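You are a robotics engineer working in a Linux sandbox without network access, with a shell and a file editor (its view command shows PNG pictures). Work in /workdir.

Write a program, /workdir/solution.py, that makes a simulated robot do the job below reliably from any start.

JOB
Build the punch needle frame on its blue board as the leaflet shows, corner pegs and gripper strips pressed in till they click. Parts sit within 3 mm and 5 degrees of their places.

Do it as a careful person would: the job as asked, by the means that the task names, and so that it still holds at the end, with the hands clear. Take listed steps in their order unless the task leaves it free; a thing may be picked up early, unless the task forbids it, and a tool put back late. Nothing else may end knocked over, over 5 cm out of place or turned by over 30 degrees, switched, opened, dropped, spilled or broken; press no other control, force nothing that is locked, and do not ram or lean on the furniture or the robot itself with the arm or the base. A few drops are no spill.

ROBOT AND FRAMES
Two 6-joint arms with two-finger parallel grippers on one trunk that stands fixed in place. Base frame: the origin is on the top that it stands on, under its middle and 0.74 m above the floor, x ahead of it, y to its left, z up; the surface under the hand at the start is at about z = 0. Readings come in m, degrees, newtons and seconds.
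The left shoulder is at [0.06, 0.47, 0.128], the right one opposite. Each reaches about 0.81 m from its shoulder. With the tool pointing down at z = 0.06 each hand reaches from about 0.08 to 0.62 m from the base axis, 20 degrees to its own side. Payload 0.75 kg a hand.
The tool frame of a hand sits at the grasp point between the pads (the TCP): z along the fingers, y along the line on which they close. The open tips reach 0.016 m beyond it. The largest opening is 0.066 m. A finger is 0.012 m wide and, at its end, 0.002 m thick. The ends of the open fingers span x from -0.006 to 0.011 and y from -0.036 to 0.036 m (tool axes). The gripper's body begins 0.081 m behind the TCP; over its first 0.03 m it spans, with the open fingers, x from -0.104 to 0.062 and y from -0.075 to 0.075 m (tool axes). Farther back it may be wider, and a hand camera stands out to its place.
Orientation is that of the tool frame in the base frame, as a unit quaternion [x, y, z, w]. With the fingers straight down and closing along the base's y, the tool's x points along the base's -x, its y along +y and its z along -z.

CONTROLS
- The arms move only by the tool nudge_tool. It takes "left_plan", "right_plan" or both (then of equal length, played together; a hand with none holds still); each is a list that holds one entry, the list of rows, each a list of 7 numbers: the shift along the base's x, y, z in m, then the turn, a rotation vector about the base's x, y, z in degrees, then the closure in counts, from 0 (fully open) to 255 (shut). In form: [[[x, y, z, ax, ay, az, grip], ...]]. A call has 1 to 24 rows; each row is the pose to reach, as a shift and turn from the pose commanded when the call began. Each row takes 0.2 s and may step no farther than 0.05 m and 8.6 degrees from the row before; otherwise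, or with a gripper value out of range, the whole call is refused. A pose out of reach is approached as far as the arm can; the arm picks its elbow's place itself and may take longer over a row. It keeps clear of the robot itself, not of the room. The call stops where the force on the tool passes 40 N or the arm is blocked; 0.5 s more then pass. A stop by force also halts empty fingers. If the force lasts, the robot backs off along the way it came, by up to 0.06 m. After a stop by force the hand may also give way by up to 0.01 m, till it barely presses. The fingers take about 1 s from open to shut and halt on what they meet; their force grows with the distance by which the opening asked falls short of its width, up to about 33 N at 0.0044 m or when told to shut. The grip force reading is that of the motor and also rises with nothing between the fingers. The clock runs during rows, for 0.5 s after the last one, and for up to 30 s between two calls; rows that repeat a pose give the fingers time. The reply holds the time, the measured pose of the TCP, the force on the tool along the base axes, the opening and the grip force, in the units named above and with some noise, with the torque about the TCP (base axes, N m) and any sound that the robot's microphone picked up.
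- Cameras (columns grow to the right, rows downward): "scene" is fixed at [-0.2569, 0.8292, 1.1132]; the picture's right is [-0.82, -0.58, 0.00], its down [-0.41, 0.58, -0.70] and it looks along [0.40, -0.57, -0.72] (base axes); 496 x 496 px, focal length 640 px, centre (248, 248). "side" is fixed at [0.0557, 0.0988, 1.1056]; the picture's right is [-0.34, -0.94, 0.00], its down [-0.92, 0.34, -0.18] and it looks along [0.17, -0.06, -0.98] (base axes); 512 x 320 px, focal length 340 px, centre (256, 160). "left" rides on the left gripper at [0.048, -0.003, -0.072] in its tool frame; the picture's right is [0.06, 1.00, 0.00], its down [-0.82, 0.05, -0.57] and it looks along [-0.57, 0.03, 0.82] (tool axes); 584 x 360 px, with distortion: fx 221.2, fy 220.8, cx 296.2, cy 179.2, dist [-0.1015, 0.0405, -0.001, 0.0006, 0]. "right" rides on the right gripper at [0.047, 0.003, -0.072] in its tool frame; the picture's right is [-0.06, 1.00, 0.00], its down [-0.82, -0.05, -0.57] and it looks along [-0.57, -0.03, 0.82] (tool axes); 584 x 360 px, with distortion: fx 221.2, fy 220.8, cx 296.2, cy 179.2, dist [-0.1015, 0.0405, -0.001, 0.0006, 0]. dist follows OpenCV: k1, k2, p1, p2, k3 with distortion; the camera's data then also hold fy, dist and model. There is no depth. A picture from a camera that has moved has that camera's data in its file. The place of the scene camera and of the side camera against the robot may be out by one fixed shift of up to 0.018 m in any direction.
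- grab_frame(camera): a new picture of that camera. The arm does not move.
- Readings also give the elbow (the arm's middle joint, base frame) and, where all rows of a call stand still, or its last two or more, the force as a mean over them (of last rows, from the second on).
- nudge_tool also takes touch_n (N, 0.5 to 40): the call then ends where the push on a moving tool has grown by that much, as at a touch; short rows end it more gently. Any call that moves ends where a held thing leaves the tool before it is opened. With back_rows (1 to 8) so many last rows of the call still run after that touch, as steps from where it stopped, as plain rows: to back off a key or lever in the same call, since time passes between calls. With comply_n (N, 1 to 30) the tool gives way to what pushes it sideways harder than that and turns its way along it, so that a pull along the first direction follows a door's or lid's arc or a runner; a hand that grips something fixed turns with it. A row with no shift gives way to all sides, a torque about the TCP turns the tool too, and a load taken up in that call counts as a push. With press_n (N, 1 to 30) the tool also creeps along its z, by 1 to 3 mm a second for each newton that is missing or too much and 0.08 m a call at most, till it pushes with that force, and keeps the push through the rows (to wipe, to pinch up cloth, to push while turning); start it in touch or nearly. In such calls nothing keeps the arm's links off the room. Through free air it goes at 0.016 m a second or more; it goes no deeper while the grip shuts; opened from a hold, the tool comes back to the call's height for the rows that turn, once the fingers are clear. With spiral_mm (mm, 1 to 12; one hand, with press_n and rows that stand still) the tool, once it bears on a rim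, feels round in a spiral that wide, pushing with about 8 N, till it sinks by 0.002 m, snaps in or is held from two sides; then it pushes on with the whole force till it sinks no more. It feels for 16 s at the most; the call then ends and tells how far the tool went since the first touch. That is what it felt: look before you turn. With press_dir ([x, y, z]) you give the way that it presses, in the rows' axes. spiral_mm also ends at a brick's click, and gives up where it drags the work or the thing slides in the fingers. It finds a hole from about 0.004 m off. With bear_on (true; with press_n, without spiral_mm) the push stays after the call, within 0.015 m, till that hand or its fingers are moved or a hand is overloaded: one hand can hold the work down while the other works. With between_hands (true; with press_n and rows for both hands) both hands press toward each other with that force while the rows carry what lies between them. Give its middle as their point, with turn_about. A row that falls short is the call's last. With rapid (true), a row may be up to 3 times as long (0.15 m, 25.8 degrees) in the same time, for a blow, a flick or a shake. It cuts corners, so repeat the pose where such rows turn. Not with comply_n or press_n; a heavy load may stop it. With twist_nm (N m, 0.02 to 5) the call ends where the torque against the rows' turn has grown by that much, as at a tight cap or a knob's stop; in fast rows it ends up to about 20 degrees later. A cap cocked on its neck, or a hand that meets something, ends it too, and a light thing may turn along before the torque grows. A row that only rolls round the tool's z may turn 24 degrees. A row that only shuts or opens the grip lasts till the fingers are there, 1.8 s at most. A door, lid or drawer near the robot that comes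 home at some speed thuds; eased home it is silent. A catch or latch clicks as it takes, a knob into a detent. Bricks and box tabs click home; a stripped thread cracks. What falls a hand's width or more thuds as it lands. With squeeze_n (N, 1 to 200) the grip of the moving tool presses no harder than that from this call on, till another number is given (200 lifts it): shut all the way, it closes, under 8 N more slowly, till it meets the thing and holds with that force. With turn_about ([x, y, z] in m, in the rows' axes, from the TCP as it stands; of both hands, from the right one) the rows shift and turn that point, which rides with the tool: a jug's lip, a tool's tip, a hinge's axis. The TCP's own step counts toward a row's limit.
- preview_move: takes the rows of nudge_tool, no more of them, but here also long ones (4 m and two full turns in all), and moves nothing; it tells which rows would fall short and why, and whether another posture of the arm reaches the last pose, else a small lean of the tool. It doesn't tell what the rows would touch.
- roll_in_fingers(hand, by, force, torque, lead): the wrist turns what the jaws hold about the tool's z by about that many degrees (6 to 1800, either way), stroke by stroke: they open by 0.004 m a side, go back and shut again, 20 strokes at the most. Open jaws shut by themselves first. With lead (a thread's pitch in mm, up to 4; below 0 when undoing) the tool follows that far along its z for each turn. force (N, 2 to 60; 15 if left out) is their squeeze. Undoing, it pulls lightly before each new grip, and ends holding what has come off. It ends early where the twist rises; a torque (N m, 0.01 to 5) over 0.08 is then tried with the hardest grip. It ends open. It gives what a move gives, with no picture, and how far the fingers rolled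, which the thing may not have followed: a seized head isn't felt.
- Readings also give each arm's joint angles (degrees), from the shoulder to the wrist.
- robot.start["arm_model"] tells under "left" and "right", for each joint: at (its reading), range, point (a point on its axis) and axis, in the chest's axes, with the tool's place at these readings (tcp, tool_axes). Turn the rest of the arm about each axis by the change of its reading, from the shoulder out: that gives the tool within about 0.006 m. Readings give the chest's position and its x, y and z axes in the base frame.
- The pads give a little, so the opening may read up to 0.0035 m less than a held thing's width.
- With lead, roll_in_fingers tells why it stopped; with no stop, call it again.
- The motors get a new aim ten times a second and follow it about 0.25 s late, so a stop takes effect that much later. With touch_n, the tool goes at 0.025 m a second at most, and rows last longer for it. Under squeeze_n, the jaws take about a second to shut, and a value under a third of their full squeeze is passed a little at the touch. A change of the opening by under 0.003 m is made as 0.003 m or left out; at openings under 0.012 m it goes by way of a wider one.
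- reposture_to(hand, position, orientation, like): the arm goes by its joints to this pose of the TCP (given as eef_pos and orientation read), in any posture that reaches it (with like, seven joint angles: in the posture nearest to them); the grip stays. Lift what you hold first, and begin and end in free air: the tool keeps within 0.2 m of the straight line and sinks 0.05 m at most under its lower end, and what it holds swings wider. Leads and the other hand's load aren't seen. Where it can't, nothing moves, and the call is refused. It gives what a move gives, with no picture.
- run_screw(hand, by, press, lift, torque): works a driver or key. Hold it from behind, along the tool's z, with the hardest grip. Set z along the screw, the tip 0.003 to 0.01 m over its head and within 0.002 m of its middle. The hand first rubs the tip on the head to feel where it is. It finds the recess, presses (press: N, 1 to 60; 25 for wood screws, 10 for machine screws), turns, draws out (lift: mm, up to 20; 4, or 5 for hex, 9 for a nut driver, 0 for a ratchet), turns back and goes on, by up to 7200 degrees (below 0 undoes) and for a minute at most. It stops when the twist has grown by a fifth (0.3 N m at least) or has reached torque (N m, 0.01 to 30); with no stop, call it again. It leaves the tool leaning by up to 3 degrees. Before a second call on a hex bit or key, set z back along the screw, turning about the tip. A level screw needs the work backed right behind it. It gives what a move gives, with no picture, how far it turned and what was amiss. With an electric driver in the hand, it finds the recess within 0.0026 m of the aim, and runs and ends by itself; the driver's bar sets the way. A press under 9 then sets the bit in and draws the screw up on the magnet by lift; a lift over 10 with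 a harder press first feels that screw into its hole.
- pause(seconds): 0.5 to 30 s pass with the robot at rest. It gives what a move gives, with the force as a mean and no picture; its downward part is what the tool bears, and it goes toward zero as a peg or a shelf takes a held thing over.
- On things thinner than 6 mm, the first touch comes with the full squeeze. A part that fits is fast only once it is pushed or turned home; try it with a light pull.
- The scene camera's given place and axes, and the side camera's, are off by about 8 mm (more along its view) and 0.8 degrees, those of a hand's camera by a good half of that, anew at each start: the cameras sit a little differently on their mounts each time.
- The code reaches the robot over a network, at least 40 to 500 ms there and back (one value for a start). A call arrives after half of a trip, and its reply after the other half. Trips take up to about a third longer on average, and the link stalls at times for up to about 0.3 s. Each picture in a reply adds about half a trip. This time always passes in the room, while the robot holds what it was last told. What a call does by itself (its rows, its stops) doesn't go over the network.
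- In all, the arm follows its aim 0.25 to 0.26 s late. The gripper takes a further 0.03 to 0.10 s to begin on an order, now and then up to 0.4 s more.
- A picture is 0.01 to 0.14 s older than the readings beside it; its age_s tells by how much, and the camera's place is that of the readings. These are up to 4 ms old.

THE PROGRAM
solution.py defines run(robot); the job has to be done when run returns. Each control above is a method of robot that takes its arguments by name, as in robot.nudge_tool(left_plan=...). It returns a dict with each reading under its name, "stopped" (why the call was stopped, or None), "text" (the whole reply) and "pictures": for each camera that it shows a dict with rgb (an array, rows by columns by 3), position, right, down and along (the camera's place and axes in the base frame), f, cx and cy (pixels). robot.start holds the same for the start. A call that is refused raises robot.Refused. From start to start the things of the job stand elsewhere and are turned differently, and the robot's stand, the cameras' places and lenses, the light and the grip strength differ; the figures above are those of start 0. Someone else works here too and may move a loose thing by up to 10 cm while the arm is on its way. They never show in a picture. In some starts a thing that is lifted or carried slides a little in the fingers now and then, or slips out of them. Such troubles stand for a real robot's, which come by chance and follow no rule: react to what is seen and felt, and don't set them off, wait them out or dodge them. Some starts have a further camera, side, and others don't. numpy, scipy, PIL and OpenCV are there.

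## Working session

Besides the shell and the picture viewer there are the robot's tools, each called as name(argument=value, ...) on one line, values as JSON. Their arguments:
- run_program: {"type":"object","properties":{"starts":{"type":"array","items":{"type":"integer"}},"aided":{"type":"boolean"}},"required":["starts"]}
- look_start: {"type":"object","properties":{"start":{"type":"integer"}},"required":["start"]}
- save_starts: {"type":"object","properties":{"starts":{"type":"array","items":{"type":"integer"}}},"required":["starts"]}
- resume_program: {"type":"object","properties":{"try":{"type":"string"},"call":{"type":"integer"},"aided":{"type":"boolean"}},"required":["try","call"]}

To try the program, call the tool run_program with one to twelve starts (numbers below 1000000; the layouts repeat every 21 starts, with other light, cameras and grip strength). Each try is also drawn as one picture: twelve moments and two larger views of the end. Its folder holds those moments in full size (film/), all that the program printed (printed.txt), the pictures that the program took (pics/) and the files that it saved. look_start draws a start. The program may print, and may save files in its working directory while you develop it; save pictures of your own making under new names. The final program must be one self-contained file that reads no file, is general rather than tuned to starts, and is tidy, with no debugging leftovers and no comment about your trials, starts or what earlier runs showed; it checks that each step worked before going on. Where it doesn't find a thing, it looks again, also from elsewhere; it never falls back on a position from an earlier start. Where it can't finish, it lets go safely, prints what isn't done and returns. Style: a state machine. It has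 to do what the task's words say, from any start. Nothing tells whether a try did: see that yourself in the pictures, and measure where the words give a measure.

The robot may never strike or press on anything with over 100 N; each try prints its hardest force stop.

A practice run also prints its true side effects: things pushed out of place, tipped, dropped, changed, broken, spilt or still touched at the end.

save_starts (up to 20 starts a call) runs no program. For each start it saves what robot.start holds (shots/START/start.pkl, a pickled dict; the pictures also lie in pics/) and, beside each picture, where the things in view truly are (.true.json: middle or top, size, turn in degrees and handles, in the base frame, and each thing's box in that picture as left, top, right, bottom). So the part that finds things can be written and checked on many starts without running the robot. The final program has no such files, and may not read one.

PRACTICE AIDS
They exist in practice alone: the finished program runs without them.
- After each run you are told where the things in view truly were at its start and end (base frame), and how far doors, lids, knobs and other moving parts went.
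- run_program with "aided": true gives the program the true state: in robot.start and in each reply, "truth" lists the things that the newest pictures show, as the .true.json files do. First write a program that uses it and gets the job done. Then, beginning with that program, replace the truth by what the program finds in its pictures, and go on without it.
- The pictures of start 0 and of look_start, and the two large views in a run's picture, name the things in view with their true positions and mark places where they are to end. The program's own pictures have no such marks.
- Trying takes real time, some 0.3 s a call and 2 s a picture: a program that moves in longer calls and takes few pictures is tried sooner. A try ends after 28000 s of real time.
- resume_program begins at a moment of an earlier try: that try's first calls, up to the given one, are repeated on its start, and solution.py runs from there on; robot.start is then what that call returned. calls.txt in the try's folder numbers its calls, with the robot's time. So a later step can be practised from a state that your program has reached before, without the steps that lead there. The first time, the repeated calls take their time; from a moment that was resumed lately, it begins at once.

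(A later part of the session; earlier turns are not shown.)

```bash
cd /workdir; cp -r src /tmp/src_bak8; wc -l src/*.py dev/log.py dev/main.py; cat src/f_find.py
```

```text
    90 src/a_math.py
   199 src/b_shapes.py
   161 src/c_arm.py
   276 src/d_vision.py
   317 src/e_world.py
   213 src/f_find.py
   278 src/g_plan.py
   243 src/h_hand.py
   151 src/i_frame.py
   105 src/j_tactics.py
   452 src/k_job.py
    52 dev/log.py
    56 dev/main.py
  2593 total

# ------------------------------------------------------------------ finding things


class TopView:
    """Pictures laid onto a map of the bench, the steepest and nearest view counting most."""

    LOW, CELL, CELLS = np.array([-0.1, -0.76]), 0.002, (350, 740)

    def __init__(self, pictures):
        self.pictures = pictures
        self.points = np.zeros((*self.CELLS, 3), np.float32)
        self.points[..., :2] = self.LOW + self.CELL * np.moveaxis(np.indices(self.CELLS), 0, 2)

    def layers(self, heights, sources):
        """The maps of some images of each picture, taken at these heights, and where anything was seen."""
        self.points[..., 2] = heights
        sums, total = 0, np.zeros(self.CELLS, np.float32)
        for picture in self.pictures:
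            local = carry(inverse(picture.camera).astype(np.float32), self.points)
            squared = (local ** 2).sum(2)
            pixels = picture.project(local)
            shown = (lookup(picture.room, pixels) > 2) & (local[..., 2] ** 2 > 0.2 * squared) & (local[..., 2] > 0)
            weight = (shown * (squared < 0.33) * (picture.camera[2, 3] / squared / 3) ** 6).astype(np.float32)
            sums = sums + weight * np.array([lookup(image, pixels) for image in sources(picture)])
            total += weight
        return sums / np.maximum(total, 1e-9) / 255, total > 1e-4

    def kernel(self, boxes, yaw, rim):
        """Weights that sum to one inside the boxes (x0, x1, half width) and to minus one in a rim round them."""
        reach = int((max(np.hypot(max(-a, b), w) for a, b, w in boxes) + 1.5 * rim) / self.CELL) + 1
        u, v = np.tensordot(turn(-Z * yaw)[:2, :2], (np.indices((2 * reach + 1,) * 2) - reach) * self.CELL, 1)
        gap = np.min([np.maximum(np.maximum(a - u, u - b), abs(v) - w) for a, b, w in boxes], axis=0)
        inside, round_it = gap < 0, (gap > rim / 3) & (gap < rim)
        return (inside / inside.sum() - round_it / round_it.sum()).astype(np.float32)

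    def peaks(self, scores, yaws, count, apart):
        """The best places as (score, x, y, yaw), given a map of scores for each yaw."""
        best, best_yaw = np.full(self.CELLS, -1, np.float32), np.zeros(self.CELLS)
        for yaw in yaws:
            score = scores(yaw)
            best_yaw[score > best] = yaw
            best = np.maximum(best, score)
        i, j = np.nonzero(best >= cv2.dilate(best, np.ones((2 * int(apart / self.CELL) + 1,) * 2)))
        order = np.argsort(-best[i, j])[:count]
        return [(best[a, b], *self.points[a, b, :2].astype(float), best_yaw[a, b]) for a, b in zip(i[order], j[order])]

    def slide(self, layer, boxes, yaw, rim):
        return cv2.filter2D(layer.astype(np.float32), -1, self.kernel(boxes, yaw, rim), borderType=cv2.BORDER_REPLICATE)

    def shift(self, layer, by):
        move = np.float32([[1, 0, -by[1] / self.CELL], [0, 1, -by[0] / self.CELL]])
        return cv2.warpAffine(layer, move, layer.shape[::-1])


def ground(world, points, solids=()):
    """The height of the table, the board or the given flat-lying bodies under each point."""
    heights = BOARD_TOP * (abs(carry(inverse(world.board.T), points)[..., :2]) < BOARD_HALF).all(-1)
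    for body in solids:
        local = carry(inverse(body.T), points)[..., :2]
        for box in body.shape.boxes:
            top = carry(body.T, (box[:3] + box[3:]) / 2)[2] + (box[5] - box[2]) / 2
            heights = np.maximum(heights, top * ((local > box[:2]) & (local < box[3:5])).all(-1))
    return heights


def resting(world, kind, x, y, yaw, solids=()):
    """The pose in which a part comes to rest there: a peg on its side, the others right way up."""
    shape, way = SHAPES[kind], turn(Z * yaw) @ X
    if kind == "peg":
        floor = ground(world, np.array([x, y, 0]) + way * HEAD_LENGTH / 2, solids)
        return flat(x, y, floor + HEAD_RADIUS, yaw) @ pose(R=turn(Y * np.pi / 2))
    along = np.linspace(-1, 1, 40) * shape.high[0]
    floor = ground(world, np.array([x, y, 0]) + np.outer(along, way), solids)
    slopes = (floor[None, 20:] - floor[:20, None]) / (along[None, 20:] - along[:20, None])
    middles = floor[:20, None] - slopes * along[:20, None]
    best = np.unravel_index(middles.argmax(), middles.shape)
    return flat(x, y, middles[best] + shape.high[2], yaw) @ pose(R=turn(-Y * np.arctan(slopes[best])))


def find_board(world, pictures):
    top = TopView(pictures)
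    (felt, wood), seen = top.layers(BOARD_TOP, lambda p: p.chances[[FELT, WOOD]])
    outline = [(-FELT_HALF[0], FELT_HALF[0], FELT_HALF[1])]
    score, x, y, yaw = top.peaks(lambda a: top.slide(np.where(seen, felt, 0.4), outline, a, 0.05), np.arange(-24, 25, 3) * DEG, 1, 0.01)[0]
    if score < 0.3:
        return False

    def rack_likeness(T):
        near = (abs(carry(inverse(T), top.points) - RACK_CENTRE)[..., :2] < RACK_HALF[:2] + (-0.02, 0.015)).all(-1)
        return wood[near].mean()

    T = max((flat(x, y, 0, yaw), flat(x, y, 0, yaw + np.pi)), key=lambda T: rack_likeness(T) + 0.15 * T[0, 0])
    world.put(world.board, T, six((0.015, 0.02, 0), (0, 0, 0.03)))
    return True


def lock_on_board(world, pictures):
    """Starts from each of the clearest pictures of one camera in turn, and keeps the fit that most edges agree with."""

    def support(picture):
        match = world.match(picture, world.board)
        return match.count * match.quality ** 3 if match else 0

    ranked = sorted(pictures, key=support, reverse=True)
    before, outcomes = world.save(), []
    for first in range(3):
        world.restore(before)
        for picture in ranked[first:] + ranked[:first]:
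            world.observe(picture)
        outcomes.append((sum(map(support, pictures)), world.save()))
    world.restore(max(outcomes, key=lambda outcome: outcome[0])[1])


def hole_likeness(picture):
    """Dark spots in light wood."""
    bright = picture.tone.sum(2)
    around = cv2.morphologyEx(bright, cv2.MORPH_CLOSE, cv2.getStructuringElement(cv2.MORPH_ELLIPSE, (15, 15)))
    wooden = cv2.morphologyEx(picture.chances[WOOD], cv2.MORPH_CLOSE, np.ones((13, 13)))
    return np.clip((1 - bright / around - 0.15) * 3, 0, 1) * wooden


def peg_guesses(world, top, solids):
    (brown,), _ = top.layers(ground(world, top.points, solids) + 0.008, lambda p: [p.chances[BROWN]])
    outline = [(0, HEAD_LENGTH, HEAD_RADIUS), (-SHANK_LENGTH, 0, SHANK_RADIUS)]
    places = [[world.board.T @ pose(RACK_CENTRE + ((i - 1.5) * RACK_PITCH, 0, RACK_HALF[2]))] for i in range(4)]
    for bar, end in itertools.product(solids, (SHORT_NOTCH, -SHORT_NOTCH)):
        if bar.kind == "short bar" and bar.placed:
            places.append([bar.T @ pose((end, 0, BAR_HEIGHT / 2 + proud)) for proud in (0, 0.005, 0.01, 0.015)])
    for score, x, y, yaw in top.peaks(lambda a: top.slide(brown, outline, a, 0.007), np.arange(0, 360, 15) * DEG, 10, 0.008):
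        if score > 0.2:
            lying = resting(world, "peg", x, y, yaw, solids)
            head = carry(lying, Z * HEAD_LENGTH / 2)
            places.append([pose(head, turn(Z * a * DEG)) @ pose(-head) @ lying for a in (0, 45, -45, 90, -90, 135, -135, 180)]
                          + [pose(head + Z * (HEAD_LENGTH - HEAD_RADIUS), DOWN)])
    return places


def guesses(world, pictures, kind):
    """Likely places of parts of one kind, each as a list of poses to choose from."""
    top, shape, solids = TopView(pictures), SHAPES[kind], world.solids()
    if kind == "peg":
        return peg_guesses(world, top, solids)
    heights = ground(world, top.points) + 0.013 if "bar" in kind else ground(world, top.points, solids) + 0.008
    outline = [(shape.low[0], shape.high[0], shape.high[1])]
    (colour, holes), seen = top.layers(heights, lambda p: [p.chances[shape.stuff], hole_likeness(p) if kind == "long bar" else p.room * 0])
    if kind == "long bar":
        rack = (abs(carry(inverse(world.board.T), top.points) - RACK_CENTRE)[..., :2] < RACK_HALF[:2] + 0.008).all(-1)
        colour = np.where(seen & ~rack & world.on_felt(top.points, 0.004), colour, 0.1)
        holes = cv2.dilate(np.where(rack, 0, holes).astype(np.float32), np.ones((5, 5)))

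    def scores(yaw):
        score = top.slide(colour, outline, yaw, 0.012)
        if kind == "long bar":
            half = turn(Z * yaw)[:2, 0] * LONG_NOTCH
            score += 0.6 * np.minimum(top.shift(holes, half), top.shift(holes, -half))
        return score

    def poses(x, y, yaw):
        low, high = resting(world, kind, x, y, yaw), resting(world, kind, x, y, yaw, solids)
        levels = [low] if np.allclose(low, high) else [low, high] if "bar" in kind else [high, shifted(high, -Z * GROOVE_DEPTH), low]
        variants = ((0, 0), (0.012, 0), (-0.012, 0), (0, 90), (0, -90), (0, 180)) if "bar" in kind else ((0, 0),)
        return [T @ pose(X * along, turn(X * roll * DEG)) for along, roll in variants for T in levels]

    return [poses(*place) for score, *place in top.peaks(scores, np.arange(0, 180, 3) * DEG, 6, 0.012) if score > 0.2]


def put_to_test(world, pictures, part, T):
    """Fits a guess to the pictures that show it best; gives how well it fits, and the better pose."""
    screens = world.screens(part)

    def worth(picture):
        local = carry(inverse(picture.camera) @ T, part.shape.corners * 0.8)
        return (picture.room_at(local) > 3).mean() ** 2 / norm(local.mean(0)) ** 2

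    cover = np.diag((six(0.002, (0.08, 0.08, 0.25)) if part.kind == "peg" else six((0.004, 0.004, 0.002), (0.04, 0.04, 0.04))) ** 2)
    qualities = []
    for picture in sorted(pictures, key=worth, reverse=True)[:4]:
        outline = Outline(picture, picture.camera, part.shape, T, screens)
        if outline.count >= 10 and len(qualities) < 3:
            match = outline.fit(cover, world.rng)
            qualities.append(match.quality)
            if match.quality > FAIR:
                T, cover = nudged(T, match.step), np.linalg.inv(np.linalg.inv(cover) + match.information) + np.diag(six(0.0007, 0.005) ** 2)
            elif len(qualities) == 2 and max(qualities) < FAIR:
                break
    return (np.mean(sorted(qualities)[-2:]) if qualities else 0), T


def find_parts(world, pictures):
    """Looks in the pictures for the parts whose places aren't known. A bar is taken for tipped only on clear evidence."""
    merit = lambda test: test[0] - 0.15 * test[2]
    for kind in KIT:
        lost = [part for part in world.parts if part.kind == kind and part.T is None]
        found = []
        former = [[part.last_pose] for part in lost if part.last_pose is not None]
        for poses in guesses(world, pictures, kind) + former if lost and pictures else []:
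            tests = []
            for T in poses:
                quality, T = put_to_test(world, pictures, lost[0], T)
                tipped = "bar" in kind and T[2, 2] < 0.7
                tests.append((quality - 0.04 * bool(tests), T, tipped))
                if quality > SURE:
                    break
            found.append(max(tests, key=merit))
        for quality, T, _ in sorted(found, key=merit, reverse=True):
            core = carry(T, np.linspace(0.6 * SHAPES[kind].low, 0.6 * SHAPES[kind].high, 5) * (Z if kind == "peg" else X))
            taken = any(other.shape.distance(carry(inverse(world.locate(other)[0]), core)).mean() < 0.002
                        for other in world.parts if other.kind == kind and other.T is not None)
            if lost and quality > GOOD and not taken:
                part = lost.pop()
                world.put(part, T, six(0.0015, 0.12 if kind == "peg" else 0.025))
                part.pins_known = False
```

```bash
cd /workdir; cat src/e_world.py
```

```text
# ------------------------------------------------------------------ what is known

HANDS = ("left", "right")
OFFSET, SAG, BASE, TOOL, DRIFT, MOUNT = (slice(a, b) for a, b in ((0, 6), (6, 10), (10, 16), (16, 22), (22, 28), (28, 34)))
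ARM_TERMS = 34
DRIFT_SPREAD = six(0.0003, 0.0012)
ARM_SPREAD = np.r_[0.012, 0.008, 0.012, 0.035, 0.035, 0.04, 0.001, 0.002, 0.005, 0.005,
                   six((0.006, 0.003, 0.002), (0.004, 0.008, 0.003)), six(0.0006, 0.003), DRIFT_SPREAD, six(0.005, 0.005)]
MODEL_ERROR = np.diag(six(0.00015, 0.0015) ** 2)
FAIR, GOOD, SURE = 0.5, 0.65, 0.88
MOVED = {kind: six((0.004, 0.004, 0.002), (0.03, 0.03, 0.05)) for kind in KIT}
MOVED.update(board=six((0.003, 0.003, 0), (0, 0, 0.008)), peg=six((0.003, 0.003, 0.002), (0.1, 0.1, 0.2)))
ON_THE_LEVEL = six((1, 1, 0.2), (0.2, 0.2, 1))
SLIPPED, ROLLED = six((0.004, 0.0005, 0.003), (0.02, 0.12, 0.02)), six((0.0004, 0.0004, 0), (0, 0, 0.01))


def camera_pose(frame):
    u, _, v = np.linalg.svd(np.array([frame["right"], frame["down"], frame["along"]]).T)
    return pose(frame["position"], u @ v)


def unspun(T, way):
    """A round part's pose, turned about its own z till its x points most nearly that way."""
    y = unit(np.cross(T[:3, 2], way))
    return pose(T[:3, 3], np.c_[np.cross(y, T[:3, 2]), y, T[:3, 2]])


def hanging(T, down):
    """A peg's pose with its x toward `down`, unless the peg itself points that way."""
    return unspun(T, down if abs(T[:3, 2] @ down) < 0.9 else X)


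@dataclass(eq=False)
class Body:
    """The board or a part. T is its pose in the room, or in the tool frame of the hand that holds it."""
    kind: str
    slot: slice
    T: np.ndarray = None
    holder: str = None
    width: float = 0.0
    last_pose: np.ndarray = None
    missed: int = 0
    queries: int = 0
    placed: bool = False
    pins_known: bool = False
    moves: int = 0
    failed_grasps: list = field(default_factory=list)

    @property
    def shape(self):
        return SHAPES[self.kind]


class World:
    """A Kalman filter over the errors of both arms and their cameras and the poses of the board and the parts."""

    def __init__(self, arms, start):
        self.chains = {h: arms[h].chain for h in HANDS}
        self.stated_mount = {h: inverse(arms[h].T) @ camera_pose(start["pictures"][h]) for h in HANDS}
        self.first = {h: i * ARM_TERMS for i, h in enumerate(HANDS)}
        self.errors = {h: np.zeros(ARM_TERMS) for h in HANDS}
        self.last_q = {h: arms[h].q for h in HANDS}
        kinds = ["board"] + [kind for kind, count in KIT.items() for _ in range(count)]
        self.bodies = [Body(kind, slice(2 * ARM_TERMS + 6 * i, 2 * ARM_TERMS + 6 * i + 6)) for i, kind in enumerate(kinds)]
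        self.board, self.parts = self.bodies[0], self.bodies[1:]
        self.P = np.diag(np.r_[ARM_SPREAD, ARM_SPREAD, np.zeros(6 * len(kinds))] ** 2)
        self.rng = np.random.default_rng(0)

    def columns(self, hand, terms):
        return slice(self.first[hand] + terms.start, self.first[hand] + terms.stop)

    def tool(self, hand, q):
        """The tool's true pose at these readings, and its twist for each term of the state."""
        e, chain = self.errors[hand], self.chains[hand]
        load = chain.gravity(q)[1:5]
        T, points, axes = chain.forward(q + e[OFFSET] + np.r_[0, e[SAG] * load, 0])
        base = pose(chain.shoulder + e[BASE][:3], turn(e[BASE][3:])) @ pose(-chain.shoulder)
        T = nudged(base @ T @ nudged(np.eye(4), e[TOOL]), e[DRIFT])
        H = np.zeros((6, len(self.P)))
        H[:, self.columns(hand, OFFSET)] = joints = np.r_[np.cross(points, axes).T, axes.T]
        H[:, self.columns(hand, SAG)] = joints[:, 1:5] * load
        H[:, self.columns(hand, BASE)] = twists(chain.shoulder)
        H[:, self.columns(hand, TOOL)] = twists(T[:3, 3], T[:3, :3])
        H[:, self.columns(hand, DRIFT)] = twists(T[:3, 3])
        return T, H

    def reading_for(self, hand, goal):
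        """What the arm must read for the tool to be truly at the goal."""
        aim = goal
        for _ in range(4):
            aim = nudged(aim, step_between(self.tool(hand, self.chains[hand].inverse(aim))[0], goal))
        return aim

    def mount(self, hand):
        return nudged(self.stated_mount[hand], self.errors[hand][MOUNT])

    def camera(self, picture):
        T, H = self.tool(picture.hand, picture.q)
        C = T @ self.mount(picture.hand)
        H[:, self.columns(picture.hand, MOUNT)] = twists(C[:3, 3], T[:3, :3])
        return C, H

    def locate(self, body):
        """A body's pose in the room, and its twist for each term of the state."""
        parent, H = self.tool(body.holder, self.last_q[body.holder]) if body.holder else (np.eye(4), np.zeros((6, len(self.P))))
        T = parent @ body.T
        H[:, body.slot] = twists(T[:3, 3], parent[:3, :3])
        return T, H

    def put(self, body, T, spread, holder=None):
        """Starts a body's estimate anew."""
        body.T, body.holder, body.missed = T, holder, 0
        self.P[body.slot, :] = self.P[:, body.slot] = 0
        self.loosen(body, spread)

    def attach(self, body, T, host):
        """Starts a body's estimate anew, at a pose that is fixed to another body."""
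        J = np.eye(len(self.P))
        J[body.slot] = 0
        J[body.slot, host.slot] = twists(host.T[:3, 3] - T[:3, 3])
        body.T, self.P = T, J @ self.P @ J.T
        self.loosen(body, six(0.0003, 0.004))

    def forget(self, body):
        body.last_pose = self.locate(body)[0]
        body.T, body.holder, body.missed, body.placed, body.failed_grasps = None, None, 0, False, []

    def loose_parts(self):
        return [part for part in self.parts if part.T is not None and not part.holder and not part.placed]

    def solids(self):
        """What others may lie on."""
        return [body for body in self.bodies if body.T is not None and not body.holder and (body is self.board or "bar" in body.kind)]

    def rehome(self, body, holder):
        """From now on the body moves with that hand, or stays in the room."""
        T, H = self.locate(body)
        parent, parent_terms = self.tool(holder, self.last_q[holder]) if holder else (np.eye(4), 0)
        J = np.eye(len(self.P))
        J[body.slot] = np.linalg.solve(twists(T[:3, 3], parent[:3, :3]), H - parent_terms)
        self.P = J @ self.P @ J.T
        body.T, body.holder = inverse(parent) @ T, holder

    def grip(self, body, hand, planned):
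        """The closing pads centre the body and square it; along them it stays where it was."""
        self.rehome(body, hand)
        tip = pose(FINGER_TIP)
        if body.kind == "peg":
            body.T = unspun(body.T, planned[:3, 0])
        slip = step_between(tip, body.T @ inverse(planned) @ tip)
        free = np.array([1, 0, 1, 0, 1, 0])
        body.T = nudged(tip, slip * free) @ inverse(tip) @ planned
        self.P[body.slot, :] *= free[:, None]
        self.P[:, body.slot] *= free
        self.loosen(body, six(0.0004, 0.05 if body.kind == "peg" else (0.012, 0.012, 0.005)))
        body.placed = False

    def save(self):
        return self.P.copy(), {h: e.copy() for h, e in self.errors.items()}, [body.T for body in self.bodies]

    def restore(self, saved):
        self.P, self.errors = saved[0].copy(), {h: e.copy() for h, e in saved[1].items()}
        for body, T in zip(self.bodies, saved[2]):
            body.T, body.missed = T, 0

    def loosen(self, body, spread, axes=np.eye(3)):
        self.loosen_together([body], spread, FINGER_TIP if body.holder else body.T[:3, 3], axes)

    def loosen_together(self, bodies, spread, pivot, axes=np.eye(3)):
        """Allows that the bodies have shifted, and turned about the pivot, as one."""
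        J = np.zeros((len(self.P), 6))
        for body in bodies:
            J[body.slot] = twists(pivot - body.T[:3, 3], axes) * spread
        self.P = self.P + J @ J.T

    def follow_arm(self, hand, q):
        """The part of the arm's error that no term explains is forgotten as the arm moves on."""
        keep = np.exp(-norm(q - self.last_q[hand]) / 0.4 - 0.01)
        drift = self.columns(hand, DRIFT)
        self.errors[hand][DRIFT] *= keep
        self.P[drift, :] *= keep
        self.P[:, drift] *= keep
        self.P[drift, drift] += np.diag(DRIFT_SPREAD ** 2) * (1 - keep ** 2)
        self.last_q[hand] = q

    def shift_state(self, change):
        for hand in HANDS:
            self.errors[hand] = self.errors[hand] + change[self.columns(hand, slice(0, ARM_TERMS))]
        for body in self.bodies:
            if body.T is not None:
                T = nudged(body.T, change[body.slot])
                body.T = unspun(T, body.T[:3, 0]) if body.kind == "peg" else T

    def relation(self, picture, body):
        """The camera's and the body's pose, and the body's step against the camera for each term of the state."""
        C, camera_terms = self.camera(picture)
        T, body_terms = self.locate(body) if body else self.tool(picture.hand, picture.q)
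        return C, T, twists(-T[:3, 3]) @ (body_terms - camera_terms)

    def absorb(self, picture, body, match):
        """Corrects the state by a match that was made with the present covariance."""
        C, T, H = self.relation(picture, body)
        cross = self.P @ H.T
        cover = H @ cross + MODEL_ERROR
        wanted = inverse(C) @ nudged(T, (H @ cross) @ np.linalg.solve(cover, match.step))
        gain = np.linalg.solve(cover, cross.T).T
        self.shift_state(gain @ match.step)
        C, T, _ = self.relation(picture, body)
        self.shift_state(gain @ step_between(T, C @ wanted))
        self.P -= cross @ np.linalg.solve(np.eye(6) + match.information @ cover, match.information) @ cross.T
        self.P = (self.P + self.P.T) / 2

    def constrain(self, H, gap, spread, gate=np.inf):
        """Takes in that H times the state's error is `gap`, unless that is too unlikely."""
        cross = self.P @ H.T
        weigh = np.linalg.inv(H @ cross + np.diag(spread ** 2))
        if gap @ weigh @ gap > gate ** 2:
            return False
        self.shift_state(cross @ weigh @ gap)
        self.P -= cross @ weigh @ cross.T
        return True

    def screens(self, body):
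        """What may stand between a camera and the body."""
        return [(other.shape, self.locate(other)[0], -2e-4 if other.placed else 5e-4)
                for other in self.bodies if other is not body and other.T is not None]

    def match(self, picture, body):
        """Fits a body (None for the camera's own fingers) to the picture; None where too little of it shows."""
        C, T, H = self.relation(picture, body)
        cover = H @ self.P @ H.T + MODEL_ERROR
        if body is None:
            outline = Outline(picture, C, finger_shape(picture.width), T, [], own=True)
        else:
            outline = Outline(picture, C, body.shape, T, self.screens(body))
        if outline.count < 12 or outline.scant and outline.sway(cover) > 1.5:
            return None
        match = outline.fit(cover, self.rng)
        if body and (body.holder or match.edges > 0.85 and match.count >= 40):
            match.fill = 1.0
        return match if match.count >= max(12, outline.count / 3) and (match.quality > 0.8 or not outline.scant) else None

    def match_moved(self, picture, body, match):
        """Allows that a body has moved or slipped, if it then fits clearly better than by the given match."""
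        tight = self.P
        self.loosen(body, SLIPPED if body.holder else MOVED[body.kind] * (ON_THE_LEVEL if self.unevenness(body) is not None else 1))
        wide = self.match(picture, body)
        if wide and wide.count >= 20 and wide.quality > max(0.8 if body.holder else 0.75, match.quality + 0.05 + 5 / wide.count):
            return wide
        self.P = tight
        return match

    def learn_mount(self, pictures):
        """Finds how one camera truly sits on its gripper from the outline of the fingers."""
        for picture in sorted(pictures, key=lambda p: -getattr(self.match(p, None), "quality", 0)):
            match = self.match(picture, None)
            if match and match.quality > 0.85:
                self.absorb(picture, None, match)

    def observe(self, picture):
        """Fits all that the picture should show, the surest first, and notes what has moved or is gone."""
        self.follow_arm(picture.hand, picture.q)
        picture.mask_fingers(self.mount(picture.hand))
        picture.matches = {}
        for body in sorted((b for b in self.bodies if b.T is not None), key=self.doubt):
            if body.kind == "peg" and not (body.holder or body.placed):
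                self.loosen(body, ROLLED)
            match = self.match(picture, body)
            if match is None:
                continue
            if match.quality < SURE and not body.placed:
                match = self.match_moved(picture, body, match)
            picture.matches[body] = match
            if match.quality > GOOD:
                self.absorb(picture, body, match)
                self.lay_flat(body)
                body.missed = 0
            elif match.quality < 0.45 and match.edges < 0.7 and match.count >= 20:
                body.missed += 1
        picture.camera = self.camera(picture)[0]

    def bears_out(self, picture, part):
        """Whether the picture shows the part. Once that was twice in question, it is enough that none spoke against it."""
        needed = FAIR if part.holder else SURE if "bar" in part.kind and not part.placed else GOOD
        there = (part in picture.matches and picture.matches[part].quality > needed) or (part.queries >= 2 and not part.missed)
        if not there:
            part.queries, part.missed = part.queries + 1, part.missed + 2
        return there

    def doubt(self, body):
        """How far the body's middle may be off."""
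        return np.sqrt(np.trace(self.P[body.slot, body.slot][:3, :3]))

    def on_felt(self, points, margin=0.0):
        return (abs(carry(inverse(self.board.T), points)[..., :2]) < FELT_HALF - margin).all(-1)

    def unevenness(self, body):
        """For a part that lies about level on the felt or the table, the rise and the turn that would make it lie exactly so."""
        if body.holder or body is self.board:
            return None
        peg, centre = body.kind == "peg", body.T[:3, 3]
        T = hanging(body.T, -Z) if peg else body.T
        axis = np.argmax(abs(T[2, :3]))
        tilt = swing(T[:3, axis] * np.sign(T[2, axis]), Z)
        gap = np.r_[BOARD_TOP * self.on_felt(centre) + body.shape.high[axis] - centre[2], tilt[:2]]
        near = abs(gap[0]) < 0.002 and norm(tilt) < (0.12 if peg else 0.03)
        even = self.on_felt(centre, 0.015) or not self.on_felt(carry(T, body.shape.corners), -0.006).any()
        return gap if near and even else None

    def lay_flat(self, body):
        peg, gap = body.kind == "peg", self.unevenness(body)
        if peg and not body.holder:
            body.T = hanging(body.T, -Z)
        if gap is not None and self.P[body.slot, body.slot][2, 2] > 0.0002 ** 2:
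            spread = np.array([0.0003, 0.03, 0.03] if peg else [0.00015, 0.002, 0.002])
            self.constrain(np.eye(len(self.P))[body.slot][2:5], gap, spread, gate=4)
```

```bash
cd /workdir; cat src/k_job.py
```

```text
# ------------------------------------------------------------------ the job

SURVEY_VIEWS = ((0.28, 0.02, -90, 15), (0.28, 0.16, -90, 0), (0.3, 0.33, -90, 0), (0.3, 0.5, -90, 0),
                (0.42, 0.36, 0, 0), (0.38, 0.1, 0, 10), (0.2, 0.14, 0, 0), (0.09, 0.17, 0, -10))
SEARCH_PLACES = np.array([(x, y, 0.01) for x in (0.03, 0.15, 0.27, 0.39, 0.5) for y in np.linspace(-0.6, 0.6, 9)])
PINS_SHOWN, PROUD = 0.0025, 0.0015
MOST_STEPS, MOST_SETBACKS, MOST_SEARCHES = 500, 50, 150


class Job:
    """The state machine. Each state is a method that does one step, checks it and returns the next state.

    survey -> choose -> check | search | examine | pick | hand_over | set_down | fit | gauge | adjust | nudge | press
    -> choose ... -> inspect -> finish. A setback in any state leads to recover, and from there to choose again."""

    def __init__(self, robot):
        arms = {name: Arm(robot, name) for name in HANDS}
        self.world, self.palette = World(arms, robot.start), Palette()
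        self.planner, self.frame = Planner(self.world), Frame(self.world)
        self.tactics = Tactics(self.world, self.planner, self.frame)
        self.hands = {name: Hand(arms[name], self.world, self.planner, self.palette) for name in HANDS}
        for name, hand in self.hands.items():
            hand.other = self.hands[other_hand(name)]
        self.searches, self.setbacks, self.inspections = np.zeros(len(SEARCH_PLACES)), 0, 0

    def run(self, state):
        for _ in range(MOST_STEPS):
            if state is None or self.setbacks > MOST_SETBACKS:
                break
            try:
                state = state()
            except Setback as setback:
                print(f"Setback: {setback}.")
                self.setbacks += 1
                state = self.recover
        self.finish()

    def view(self, target, distance, *facings):
        """Takes a picture of the target, from above or from one of these sides, with the hand that can do it best."""
        move = cheapest(self.planner.best_view(target, distance, unit(facing)) for facing in facings or [Z])
        if move:
            hand = self.hands[move.hand]
            hand.approach(hand.raised(move.goal) if hand.load else move.goal)
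            return hand.look()

    def survey(self):
        """Sweeps the bench with both hand cameras, and finds the board and the parts."""
        world, sweeps = self.world, []
        for hand in self.hands.values():
            sweeps.append([])
            for x, y, yaw, slant in SURVEY_VIEWS:
                jitter = world.rng.uniform(-0.005, 0.005, 3) * min(self.setbacks, 4)
                hand.approach(viewpoint((x, y * hand.side, 0) + jitter, yaw * hand.side * DEG, 0.32, slant * DEG))
                sweeps[-1].append(hand.snap())
            world.learn_mount(sweeps[-1])
        pictures = sum(sweeps, [])
        for picture in pictures:
            world.observe(picture)
        if not find_board(world, pictures):
            raise Setback("the board was not found")
        for sweep in sweeps:
            lock_on_board(world, sweep)
        for picture in pictures:
            world.observe(picture)
        find_parts(world, pictures)
        for picture in pictures:
            world.observe(picture)
        self.frame.choose_site()
        return self.choose

    def choose(self):
        """Decides from what is known what has to be done next."""
        world, frame = self.world, self.frame
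        if frame.site is None:
            return self.survey
        frame.review()
        load = next((part for part in world.parts if part.holder), None)
        for part in frame.parts() + ([] if load else world.loose_parts()):
            if part.missed >= 2:
                return partial(self.check, part)
        if load:
            return self.choose_for_load(load)
        if not frame.step():
            return self.inspect
        for part in world.parts:
            wanted = part.kind == frame.step()[0].kind and not any(other.kind == part.kind for other in world.loose_parts())
            if part.T is None and (wanted or part.last_pose is not None):
                return partial(self.search, part)
        for slot in frame.step():
            if slot.part:
                return self.choose_remedy(slot)
        for part in world.loose_parts():
            if part.kind == frame.step()[0].kind and "strip" in part.kind and not part.pins_known:
                return partial(self.examine, part)
        move, part = self.tactics.next_pick()
        if not move:
            for part in world.loose_parts():
                if part.kind == frame.step()[0].kind:
                    part.missed = 2
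            raise Setback(f"no way to bring a {frame.step()[0].kind} to its place was found")
        return partial(self.pick, part, move)

    def choose_remedy(self, slot):
        """A part that is in its slot but not home is helped there, or else taken out for a new try."""
        part = slot.part
        if slot.kind == "long bar":
            return partial(self.adjust, slot)
        if slot.kind == "short bar":
            if slot.tries < 4 and abs(part.T[2, 1]) < 5 * DEG and self.frame.misfit(slot, part)[2] < BAR_HEIGHT / 2 + 2 * LEVEL:
                return partial(self.nudge, slot)
        elif slot.kind == "peg" or slot.tries < 2:
            return partial(self.press, slot)
        part.placed, slot.part, slot.tries = False, None, 0
        return partial(self.pick, part, self.tactics.fetching(part))

    def choose_for_load(self, part):
        """A held part goes to its slot or to the other hand; it is set down where neither will do or it can't be made out."""
        fitting, slot = self.tactics.fitting(part)
        clear = part.missed < 4 and (part.pins_known or "strip" not in part.kind)
        options = [(fitting, partial(self.fit, slot)), (self.tactics.handing(part), self.hand_over)] if clear else []
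        if not options or cheapest(options)[0].cost > DETOUR:
            options.append((self.tactics.setting_down(part), self.set_down))
        move, state = cheapest(options)
        if not move:
            raise Setback(f"no place for the {part.kind} in hand was found")
        return partial(state, part, move)

    def check(self, part):
        """Looks from two sides at a part that pictures have failed to show. Unless it is pinned or plainly there, it is sought anew."""
        world, pictures, across = self.world, [], turn(Z * heading(part.T)) @ Y
        pinned = any(slot.part is part and self.frame.is_pinned(slot) for slot in self.frame.slots)
        for side in (1, -1):
            if part.placed:
                self.frame.loosen(scale=2)
            else:
                world.loosen(part, MOVED[part.kind])
            pictures += filter(None, [self.view(part.T[:3, 3], 0.18, Z + 0.4 * side * across)])
        part.missed = 0
        if not pinned and (not pictures or put_to_test(world, pictures, part, part.T)[0] < (GOOD if part.placed else SURE)):
            world.forget(part)
            find_parts(world, pictures)
        return self.choose

    def search(self, part):
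        """Looks for a part, first round its last place and then wherever it has looked least."""
        if self.searches.sum() > MOST_SEARCHES:
            return None
        centre = (self.world.board.T if part.last_pose is None else part.last_pose)[:3, 3]
        pictures = []
        for index in np.argsort(norm(SEARCH_PLACES - centre, axis=1) + 0.2 * self.searches)[:2]:
            self.searches[index] += 1
            pictures += filter(None, [self.view(SEARCH_PLACES[index], 0.23)])
        find_parts(self.world, pictures)
        return self.choose

    def examine(self, part):
        """Finds which face of a strip bears the pins: the one that shows them, or else one that can't be seen."""
        rolls, ribbing = [pose(R=turn(X * quarter * np.pi / 2)) for quarter in range(4)], np.zeros(4)
        for distance, side in ((0.14, 1), (0.14, -1), (0.12, 0)):
            across = unit(np.cross(Z, part.T[:3, 0]))
            picture = self.view(part.T[:3, 3], distance, Z + side * across)
            if picture and not self.world.bears_out(picture, part):
                return self.choose
            if picture:
                ribbing = np.maximum(ribbing, [picture.ribbing(part.shape, part.T @ roll) for roll in rolls])
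            if ribbing.max() > 2 * PINS_SHOWN:
                break
        unseen_and_high = np.array([(part.T @ roll)[2, 2] for roll in rolls]) - 3 * (ribbing > 0)
        face = rolls[(ribbing if ribbing.max() > PINS_SHOWN else unseen_and_high).argmax()]
        part.T, part.pins_known = part.T @ face, True
        self.world.loosen(part, six(0.001, 0.01))
        return self.choose

    def pick(self, part, move):
        """Goes over a part, plans anew from the close view, and takes it."""
        for _ in range(3):
            if not move:
                raise Setback(f"the fingers have no room round the {part.kind}")
            hand, planned = self.hands[move.hand], backed(part.T @ move.grasp.tool, HOVER)
            hand.approach(planned)
            hand.see(part)
            move = self.tactics.fetching(part, [hand.name])
            if move and (abs(step_between(planned, backed(part.T @ move.grasp.tool, HOVER))) < six(0.02, 0.3)).all():
                hand.take(part, move)
                hand.slide(hand.raised(hand.T))
                hand.look()
                break
        return self.choose

    def hand_over(self, part, move):
        giver, taker = self.hands[part.holder], self.hands[move.hand]
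        taker.park()
        giver.travel(move.goal @ inverse(part.T))
        giver.see(part)
        taker.travel(backed(self.world.locate(part)[0] @ move.grasp.tool, 2 * HOVER))
        taker.open_to(0.05)
        taker.slide(backed(self.world.locate(part)[0] @ move.grasp.tool, HOVER))
        taker.see(part)
        opening = part.width + 0.02
        taker.take(part, move)
        giver.open_to(opening)
        giver.slide(backed(giver.T, HOVER))
        giver.look()
        taker.look()
        giver.slide(backed(giver.T, HOVER))
        giver.park()
        return self.choose

    def set_down(self, part, move):
        hand = self.hands[part.holder]
        aim = lambda height: shifted(move.goal, Z * height) @ inverse(part.T)
        hand.other.park()
        hand.travel(aim(0.03))
        hand.look()
        hand.slide(aim(0.002), stride=0.008)
        hand.settle(aim(0.001), carry(part.T, MARKS[part.kind]), 0.0015, tries=3, scale=np.diag([0.5, 0.5, 1]))
        hand.let_go(move.opening)
        corners = carry(part.T, part.shape.corners)
        part.T, part.moves = shifted(part.T, -Z * (corners[:, 2] - ground(self.world, corners)).min().clip(0)), part.moves + 1
        hand.open_to(FULL_OPENING)
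        hand.see(part)
        return self.choose

    def aim_for(self, slot, part, move):
        """The tool's pose for the held part standing at some height over its seat, by the latest looks."""
        spin = pose(R=self.frame.seat(slot)[:3, :3].T @ move.goal[:3, :3])
        return lambda height, offset=np.eye(4): self.frame.seat(slot) @ pose(Z * height) @ offset @ spin @ inverse(part.T)

    def fit(self, slot, part, move):
        """Brings the held part into its slot, and presses it in if it is to click."""
        hand, aim, entry = self.hands[part.holder], self.aim_for(slot, part, move), ENTRY[slot.kind]
        hand.other.park()
        if slot.kind != "peg":
            hand.look_about(aim(entry))
        hand.travel(aim(entry + 0.025))
        picture = hand.see(part)
        if "strip" in part.kind and 0 < picture.ribbing(part.shape, self.world.locate(part)[0]) < PINS_SHOWN:
            part.pins_known = False
            raise Setback("the strip's pins are not on top")
        for host in slot.hosts:
            if host.part.missed:
                host.part.missed += 1
                raise Setback("the frame is not where it was")
        hand.arm.clicked = False
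        if slot.kind == "long bar":
            self.lay(hand, aim)
        elif slot.kind == "short bar":
            self.lap(hand, slot, aim)
        elif self.insert(hand, partial(aim, entry)):
            hand.push_till_click(12 if slot.kind == "peg" else 4, hand.T[2, 3] - aim(-0.003)[2, 3])
        elif slot.kind == "peg":
            hand.slide(aim(entry + 0.016), stride=0.006)
            raise Setback("the peg didn't find its hole")
        slot.clicked = hand.arm.clicked
        return self.release(hand, slot, move.opening)

    def lay(self, hand, aim):
        hand.slide(aim(0.004))
        for _ in range(2):
            hand.look()
            marks, axes = carry(hand.load.T, MARKS["long bar"]), self.frame.site[:3, :3]
            hand.settle(aim(0.0015), marks, 0.0004, tries=8, scale=axes * (0.5, 1, 0.2))

    def lap(self, hand, slot, aim):
        """Lowers a short bar between the walls of both notches, a little off along its length. It comes in rolled,
        so that its lower edge finds the outer walls and draws the long bars into line."""
        frame, part, out = self.frame, hand.load, -np.sign(slot.nominal[0, 3])
        seat, skew, edge = frame.seat(slot), frame.skew(slot), pose((0, out * BAR_WIDTH / 2, -BAR_HEIGHT / 2))
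        slot.lead = min((1, -1), key=lambda lead: self.planner.best_pick([BUILDER], replace(part, T=seat), end_pushes(part, -lead)).cost)
        along, slack = slot.lead * (0.004 + abs(frame.notch_gaps(slot, seat)[:, 0]).max()), abs(skew) * SHORT_NOTCH

        def at(push, depth, roll):
            across = push - depth * np.tan(roll * DEG)
            return aim(BAR_HEIGHT - depth, flat(along, out * across, 0, skew) @ edge @ pose(R=turn(-X * out * roll * DEG)) @ inverse(edge))

        marks = carry(inverse(aim(0)) @ seat @ edge, MARKS[part.kind])
        hand.slide(shifted(at(-0.005 - slack, 0, 18), 0.007 * Z))
        hand.look()
        hand.line_up(at(-0.005 - slack, 0, 18), marks, 0.001)
        hand.lower(at(-0.005 - slack, 0, 18), marks, 0.004, 3)
        hand.slide(at(0.0022 + slack, 0.0055, 18), stride=0.0015)
        hand.lower(at(0.0022 + slack, 0, 18), marks, 0.0035, 2)
        hand.slide(*(at(0.003 + slack, depth, roll) for depth, roll in ((0.0055, 10), (0.0062, 4), (0.0078, 0), (0.01, 0))), stride=0.0015)
        frame.loosen(seat[:3, 1] * out * (0.0025 + slack))
        if hand.height_over(aim(BAR_HEIGHT), marks) > -0.004:
            raise Setback("the short bar didn't go between the walls of the notches")

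    def insert(self, hand, aim):
        """Feels a peg into its hole or a strip into its groove, trying a little aside after a miss; true if it went in."""
        part = hand.load
        attempts, depth, leans = (8, 0.0022, 3) if part.kind == "peg" else (3, 0.0015, 2)
        for attempt in range(attempts):
            for height in (0.016, 0.005) if attempt else (0.005,):
                hand.slide(shifted(aim(), Z * height), stride=0.006)
                hand.look()
            marks, aside = carry(part.T, MARKS[part.kind]), turn(Z * 2.4 * attempt) @ X * 0.0007 * (attempt > 1)
            hand.line_up(shifted(aim(), aside), marks, 0.0005)
            hand.lower(aim(), marks, 0.0022, leans)
            self.frame.loosen(scale=0.3)
            hand.look()
            if hand.arm.clicked or hand.height_over(aim(), marks) < -depth:
                return True
        return False

    def release(self, hand, slot, opening):
        """Leaves the held part in the slot, and looks how the frame stands now."""
        slot.part, hand.load.placed = hand.load, True
        hand.let_go(opening)
        self.frame.loosen()
        return self.look_back(hand, slot)

    def look_back(self, hand, slot):
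        hand.open_to(FULL_OPENING)
        if slot.clicked:
            self.world.attach(slot.part, self.frame.seat(slot), slot.hosts[0].part)
        elif slot.hosts:
            self.world.loosen(slot.part, UNSEATED[slot.kind], slot.part.T[:3, :3])
        hand.look()
        if slot.kind == "long bar":
            hand.slide(shifted(hand.T, Z * 0.04))
            hand.look()
        return self.choose if slot.clicked or slot.kind in ("long bar", "peg") else partial(self.gauge, slot)

    def gauge(self, slot):
        """Looks at a short bar or a strip from its side, which shows how far down its ends are."""
        part, seat = slot.part, self.frame.seat(slot)
        part.T = flat(*part.T[:2, 3], seat[2, 3] + UNSEATED[slot.kind][2], heading(part.T))
        self.world.loosen(part, UNSEATED[slot.kind], part.T[:3, :3])
        picture = self.view(seat[:3, 3], 0.15, Z + 0.9 * seat[:3, 1], Z - 0.9 * seat[:3, 1])
        if picture:
            self.world.bears_out(picture, part)
        return self.choose

    def adjust(self, slot):
        """Shifts the second long bar where it lies till it is in line with the first."""
        part, slot.tries = slot.part, slot.tries + 1
        move = self.planner.best_pick(HANDS, part, beam_grasps(part, np.eye(4)))
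        if not move:
            raise Setback("the fingers have no room round the long bar")
        hand = self.hands[move.hand]
        hand.approach(backed(part.T @ move.grasp.tool, HOVER))
        hand.see(part)
        goal = max((goal for _, goal in self.frame.goals(slot)), key=lambda T: T[:3, 0] @ part.T[:3, 0])
        hand.take(part, move)
        self.lay(hand, self.aim_for(slot, part, Move(goal=goal)))
        return self.release(hand, slot, move.opening)

    def nudge(self, slot):
        """Pushes a short bar along with the shut fingers till its notches drop over the long bars."""
        frame, part, slot.tries = self.frame, slot.part, slot.tries + 1
        part.T = frame.bar_pose(slot)

        def shortfalls():
            gaps = frame.notch_gaps(slot, part.T)
            return gaps[gaps[:, 2] <= max(gaps[:, 2].min(), -LEVEL), 0]

        way = np.sign(shortfalls().mean() - 0.001 * slot.lead)
        move = self.planner.best_pick(HANDS, part, end_pushes(part, way))
        if not move:
            raise Setback("the fingers have no room at the end of the short bar")
        hand, aim = self.hands[move.hand], lambda: part.T @ move.grasp.tool
        hand.approach(backed(aim(), HOVER))
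        hand.see(part)
        hand.close()
        hand.slide(backed(aim(), 0.018))
        hand.look()
        hand.slide(aim(), stride=0.006)
        hand.settle(aim(), FINGER_TIP[None], 0.0008, tries=4)
        along, distance = way * levelled(part.T)[:3, 0], max(0, *way * shortfalls())
        end = shifted(aim(), along * (RUN_UP + distance + 0.001 + 0.001 * slot.tries))
        hand.slide(end, stride=0.0015)
        hand.slide(shifted(end, -RUN_UP * along), backed(end, HOVER))
        part.T = shifted(part.T, along * distance)
        frame.loosen()
        return self.look_back(hand, slot)

    def press(self, slot):
        """Presses a peg or a strip home with the shut fingertips."""
        part, slot.tries = slot.part, slot.tries + 1
        move = self.planner.best_pick(HANDS, part, fingertip_presses(part))
        if not move:
            raise Setback(f"the fingers have no room over the {part.kind}")
        hand = self.hands[move.hand]
        aim = lambda: part.T @ move.grasp.tool
        hand.approach(backed(aim(), HOVER))
        hand.see(part)
        hand.close()
        hand.arm.clicked = False
        hand.slide(backed(aim(), 0.012))
        hand.look()
        hand.slide(backed(aim(), 0.004), stride=0.004)
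        hand.settle(backed(aim(), 0.003), FINGER_TIP[None], 0.001, tries=4)
        hand.push_till_click(24, self.frame.misfit(slot, part)[2] + 0.009)
        slot.clicked |= hand.arm.clicked
        hand.slide(backed(hand.T, HOVER))
        self.frame.loosen()
        return self.look_back(hand, slot)

    def recover(self):
        """Frees the hands from whatever they ran into; a hand that has its load keeps it."""
        for hand in sorted(self.hands.values(), key=lambda hand: hand.load is not None):
            hand.arm.rest()
            hand.take_readings()
            hand.check_load()
            low = hand.raised(hand.T)[2, 3] > hand.T[2, 3] + 0.01
            if low and self.frame.parts():
                self.frame.loosen()
            if hand.load:
                hand.slide(hand.raised(hand.T))
                hand.look()
            elif low or norm(hand.T[:3, 3] - hand.other.T[:3, 3]) < 0.1:
                hand.open_to(hand.arm.width + 0.012)
                hand.slide(backed(hand.T, HOVER))
        return self.choose

    def inspect(self):
        """Looks the whole frame over from its sides. What has clicked but stands proud now is pressed again."""
        frame = self.frame
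        fastened = [slot for slot in frame.slots if slot.clicked]
        for slot in fastened:
            self.world.loosen(slot.part, six(PROUD * Z, 0))
        for bar in frame.longs + frame.shorts:
            seat = frame.seat(bar)
            self.view(seat[:3, 3], 0.17, Z + 0.9 * seat[:3, 1], Z - 0.9 * seat[:3, 1])
        frame.review()
        for slot in fastened:
            if slot.part and slot.tries < 3 and frame.misfit(slot, slot.part)[2] > PROUD:
                return partial(self.press, slot)
        self.inspections += 1
        return self.choose if frame.undone() or (self.inspections < 3 and any(part.missed >= 2 for part in frame.parts())) else None

    def put_away(self, hand):
        move = hand.load and self.tactics.setting_down(hand.load)
        if move:
            self.set_down(hand.load, move)

    def finish(self):
        """Puts down what is still held, takes the hands clear, and tells what isn't done."""
        for hand in self.hands.values():
            for action in (partial(self.put_away, hand), hand.put_down_here, hand.park):
                try:
                    action()
                except Setback as setback:
                    print(f"Setback: {setback}.")
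        undone = [slot.kind for slot in self.frame.undone()]
        print("Not done: " + ", ".join(undone) + "." if undone else "The frame is built.")


def run(robot):
    job = Job(robot)
    job.run(job.survey)
```

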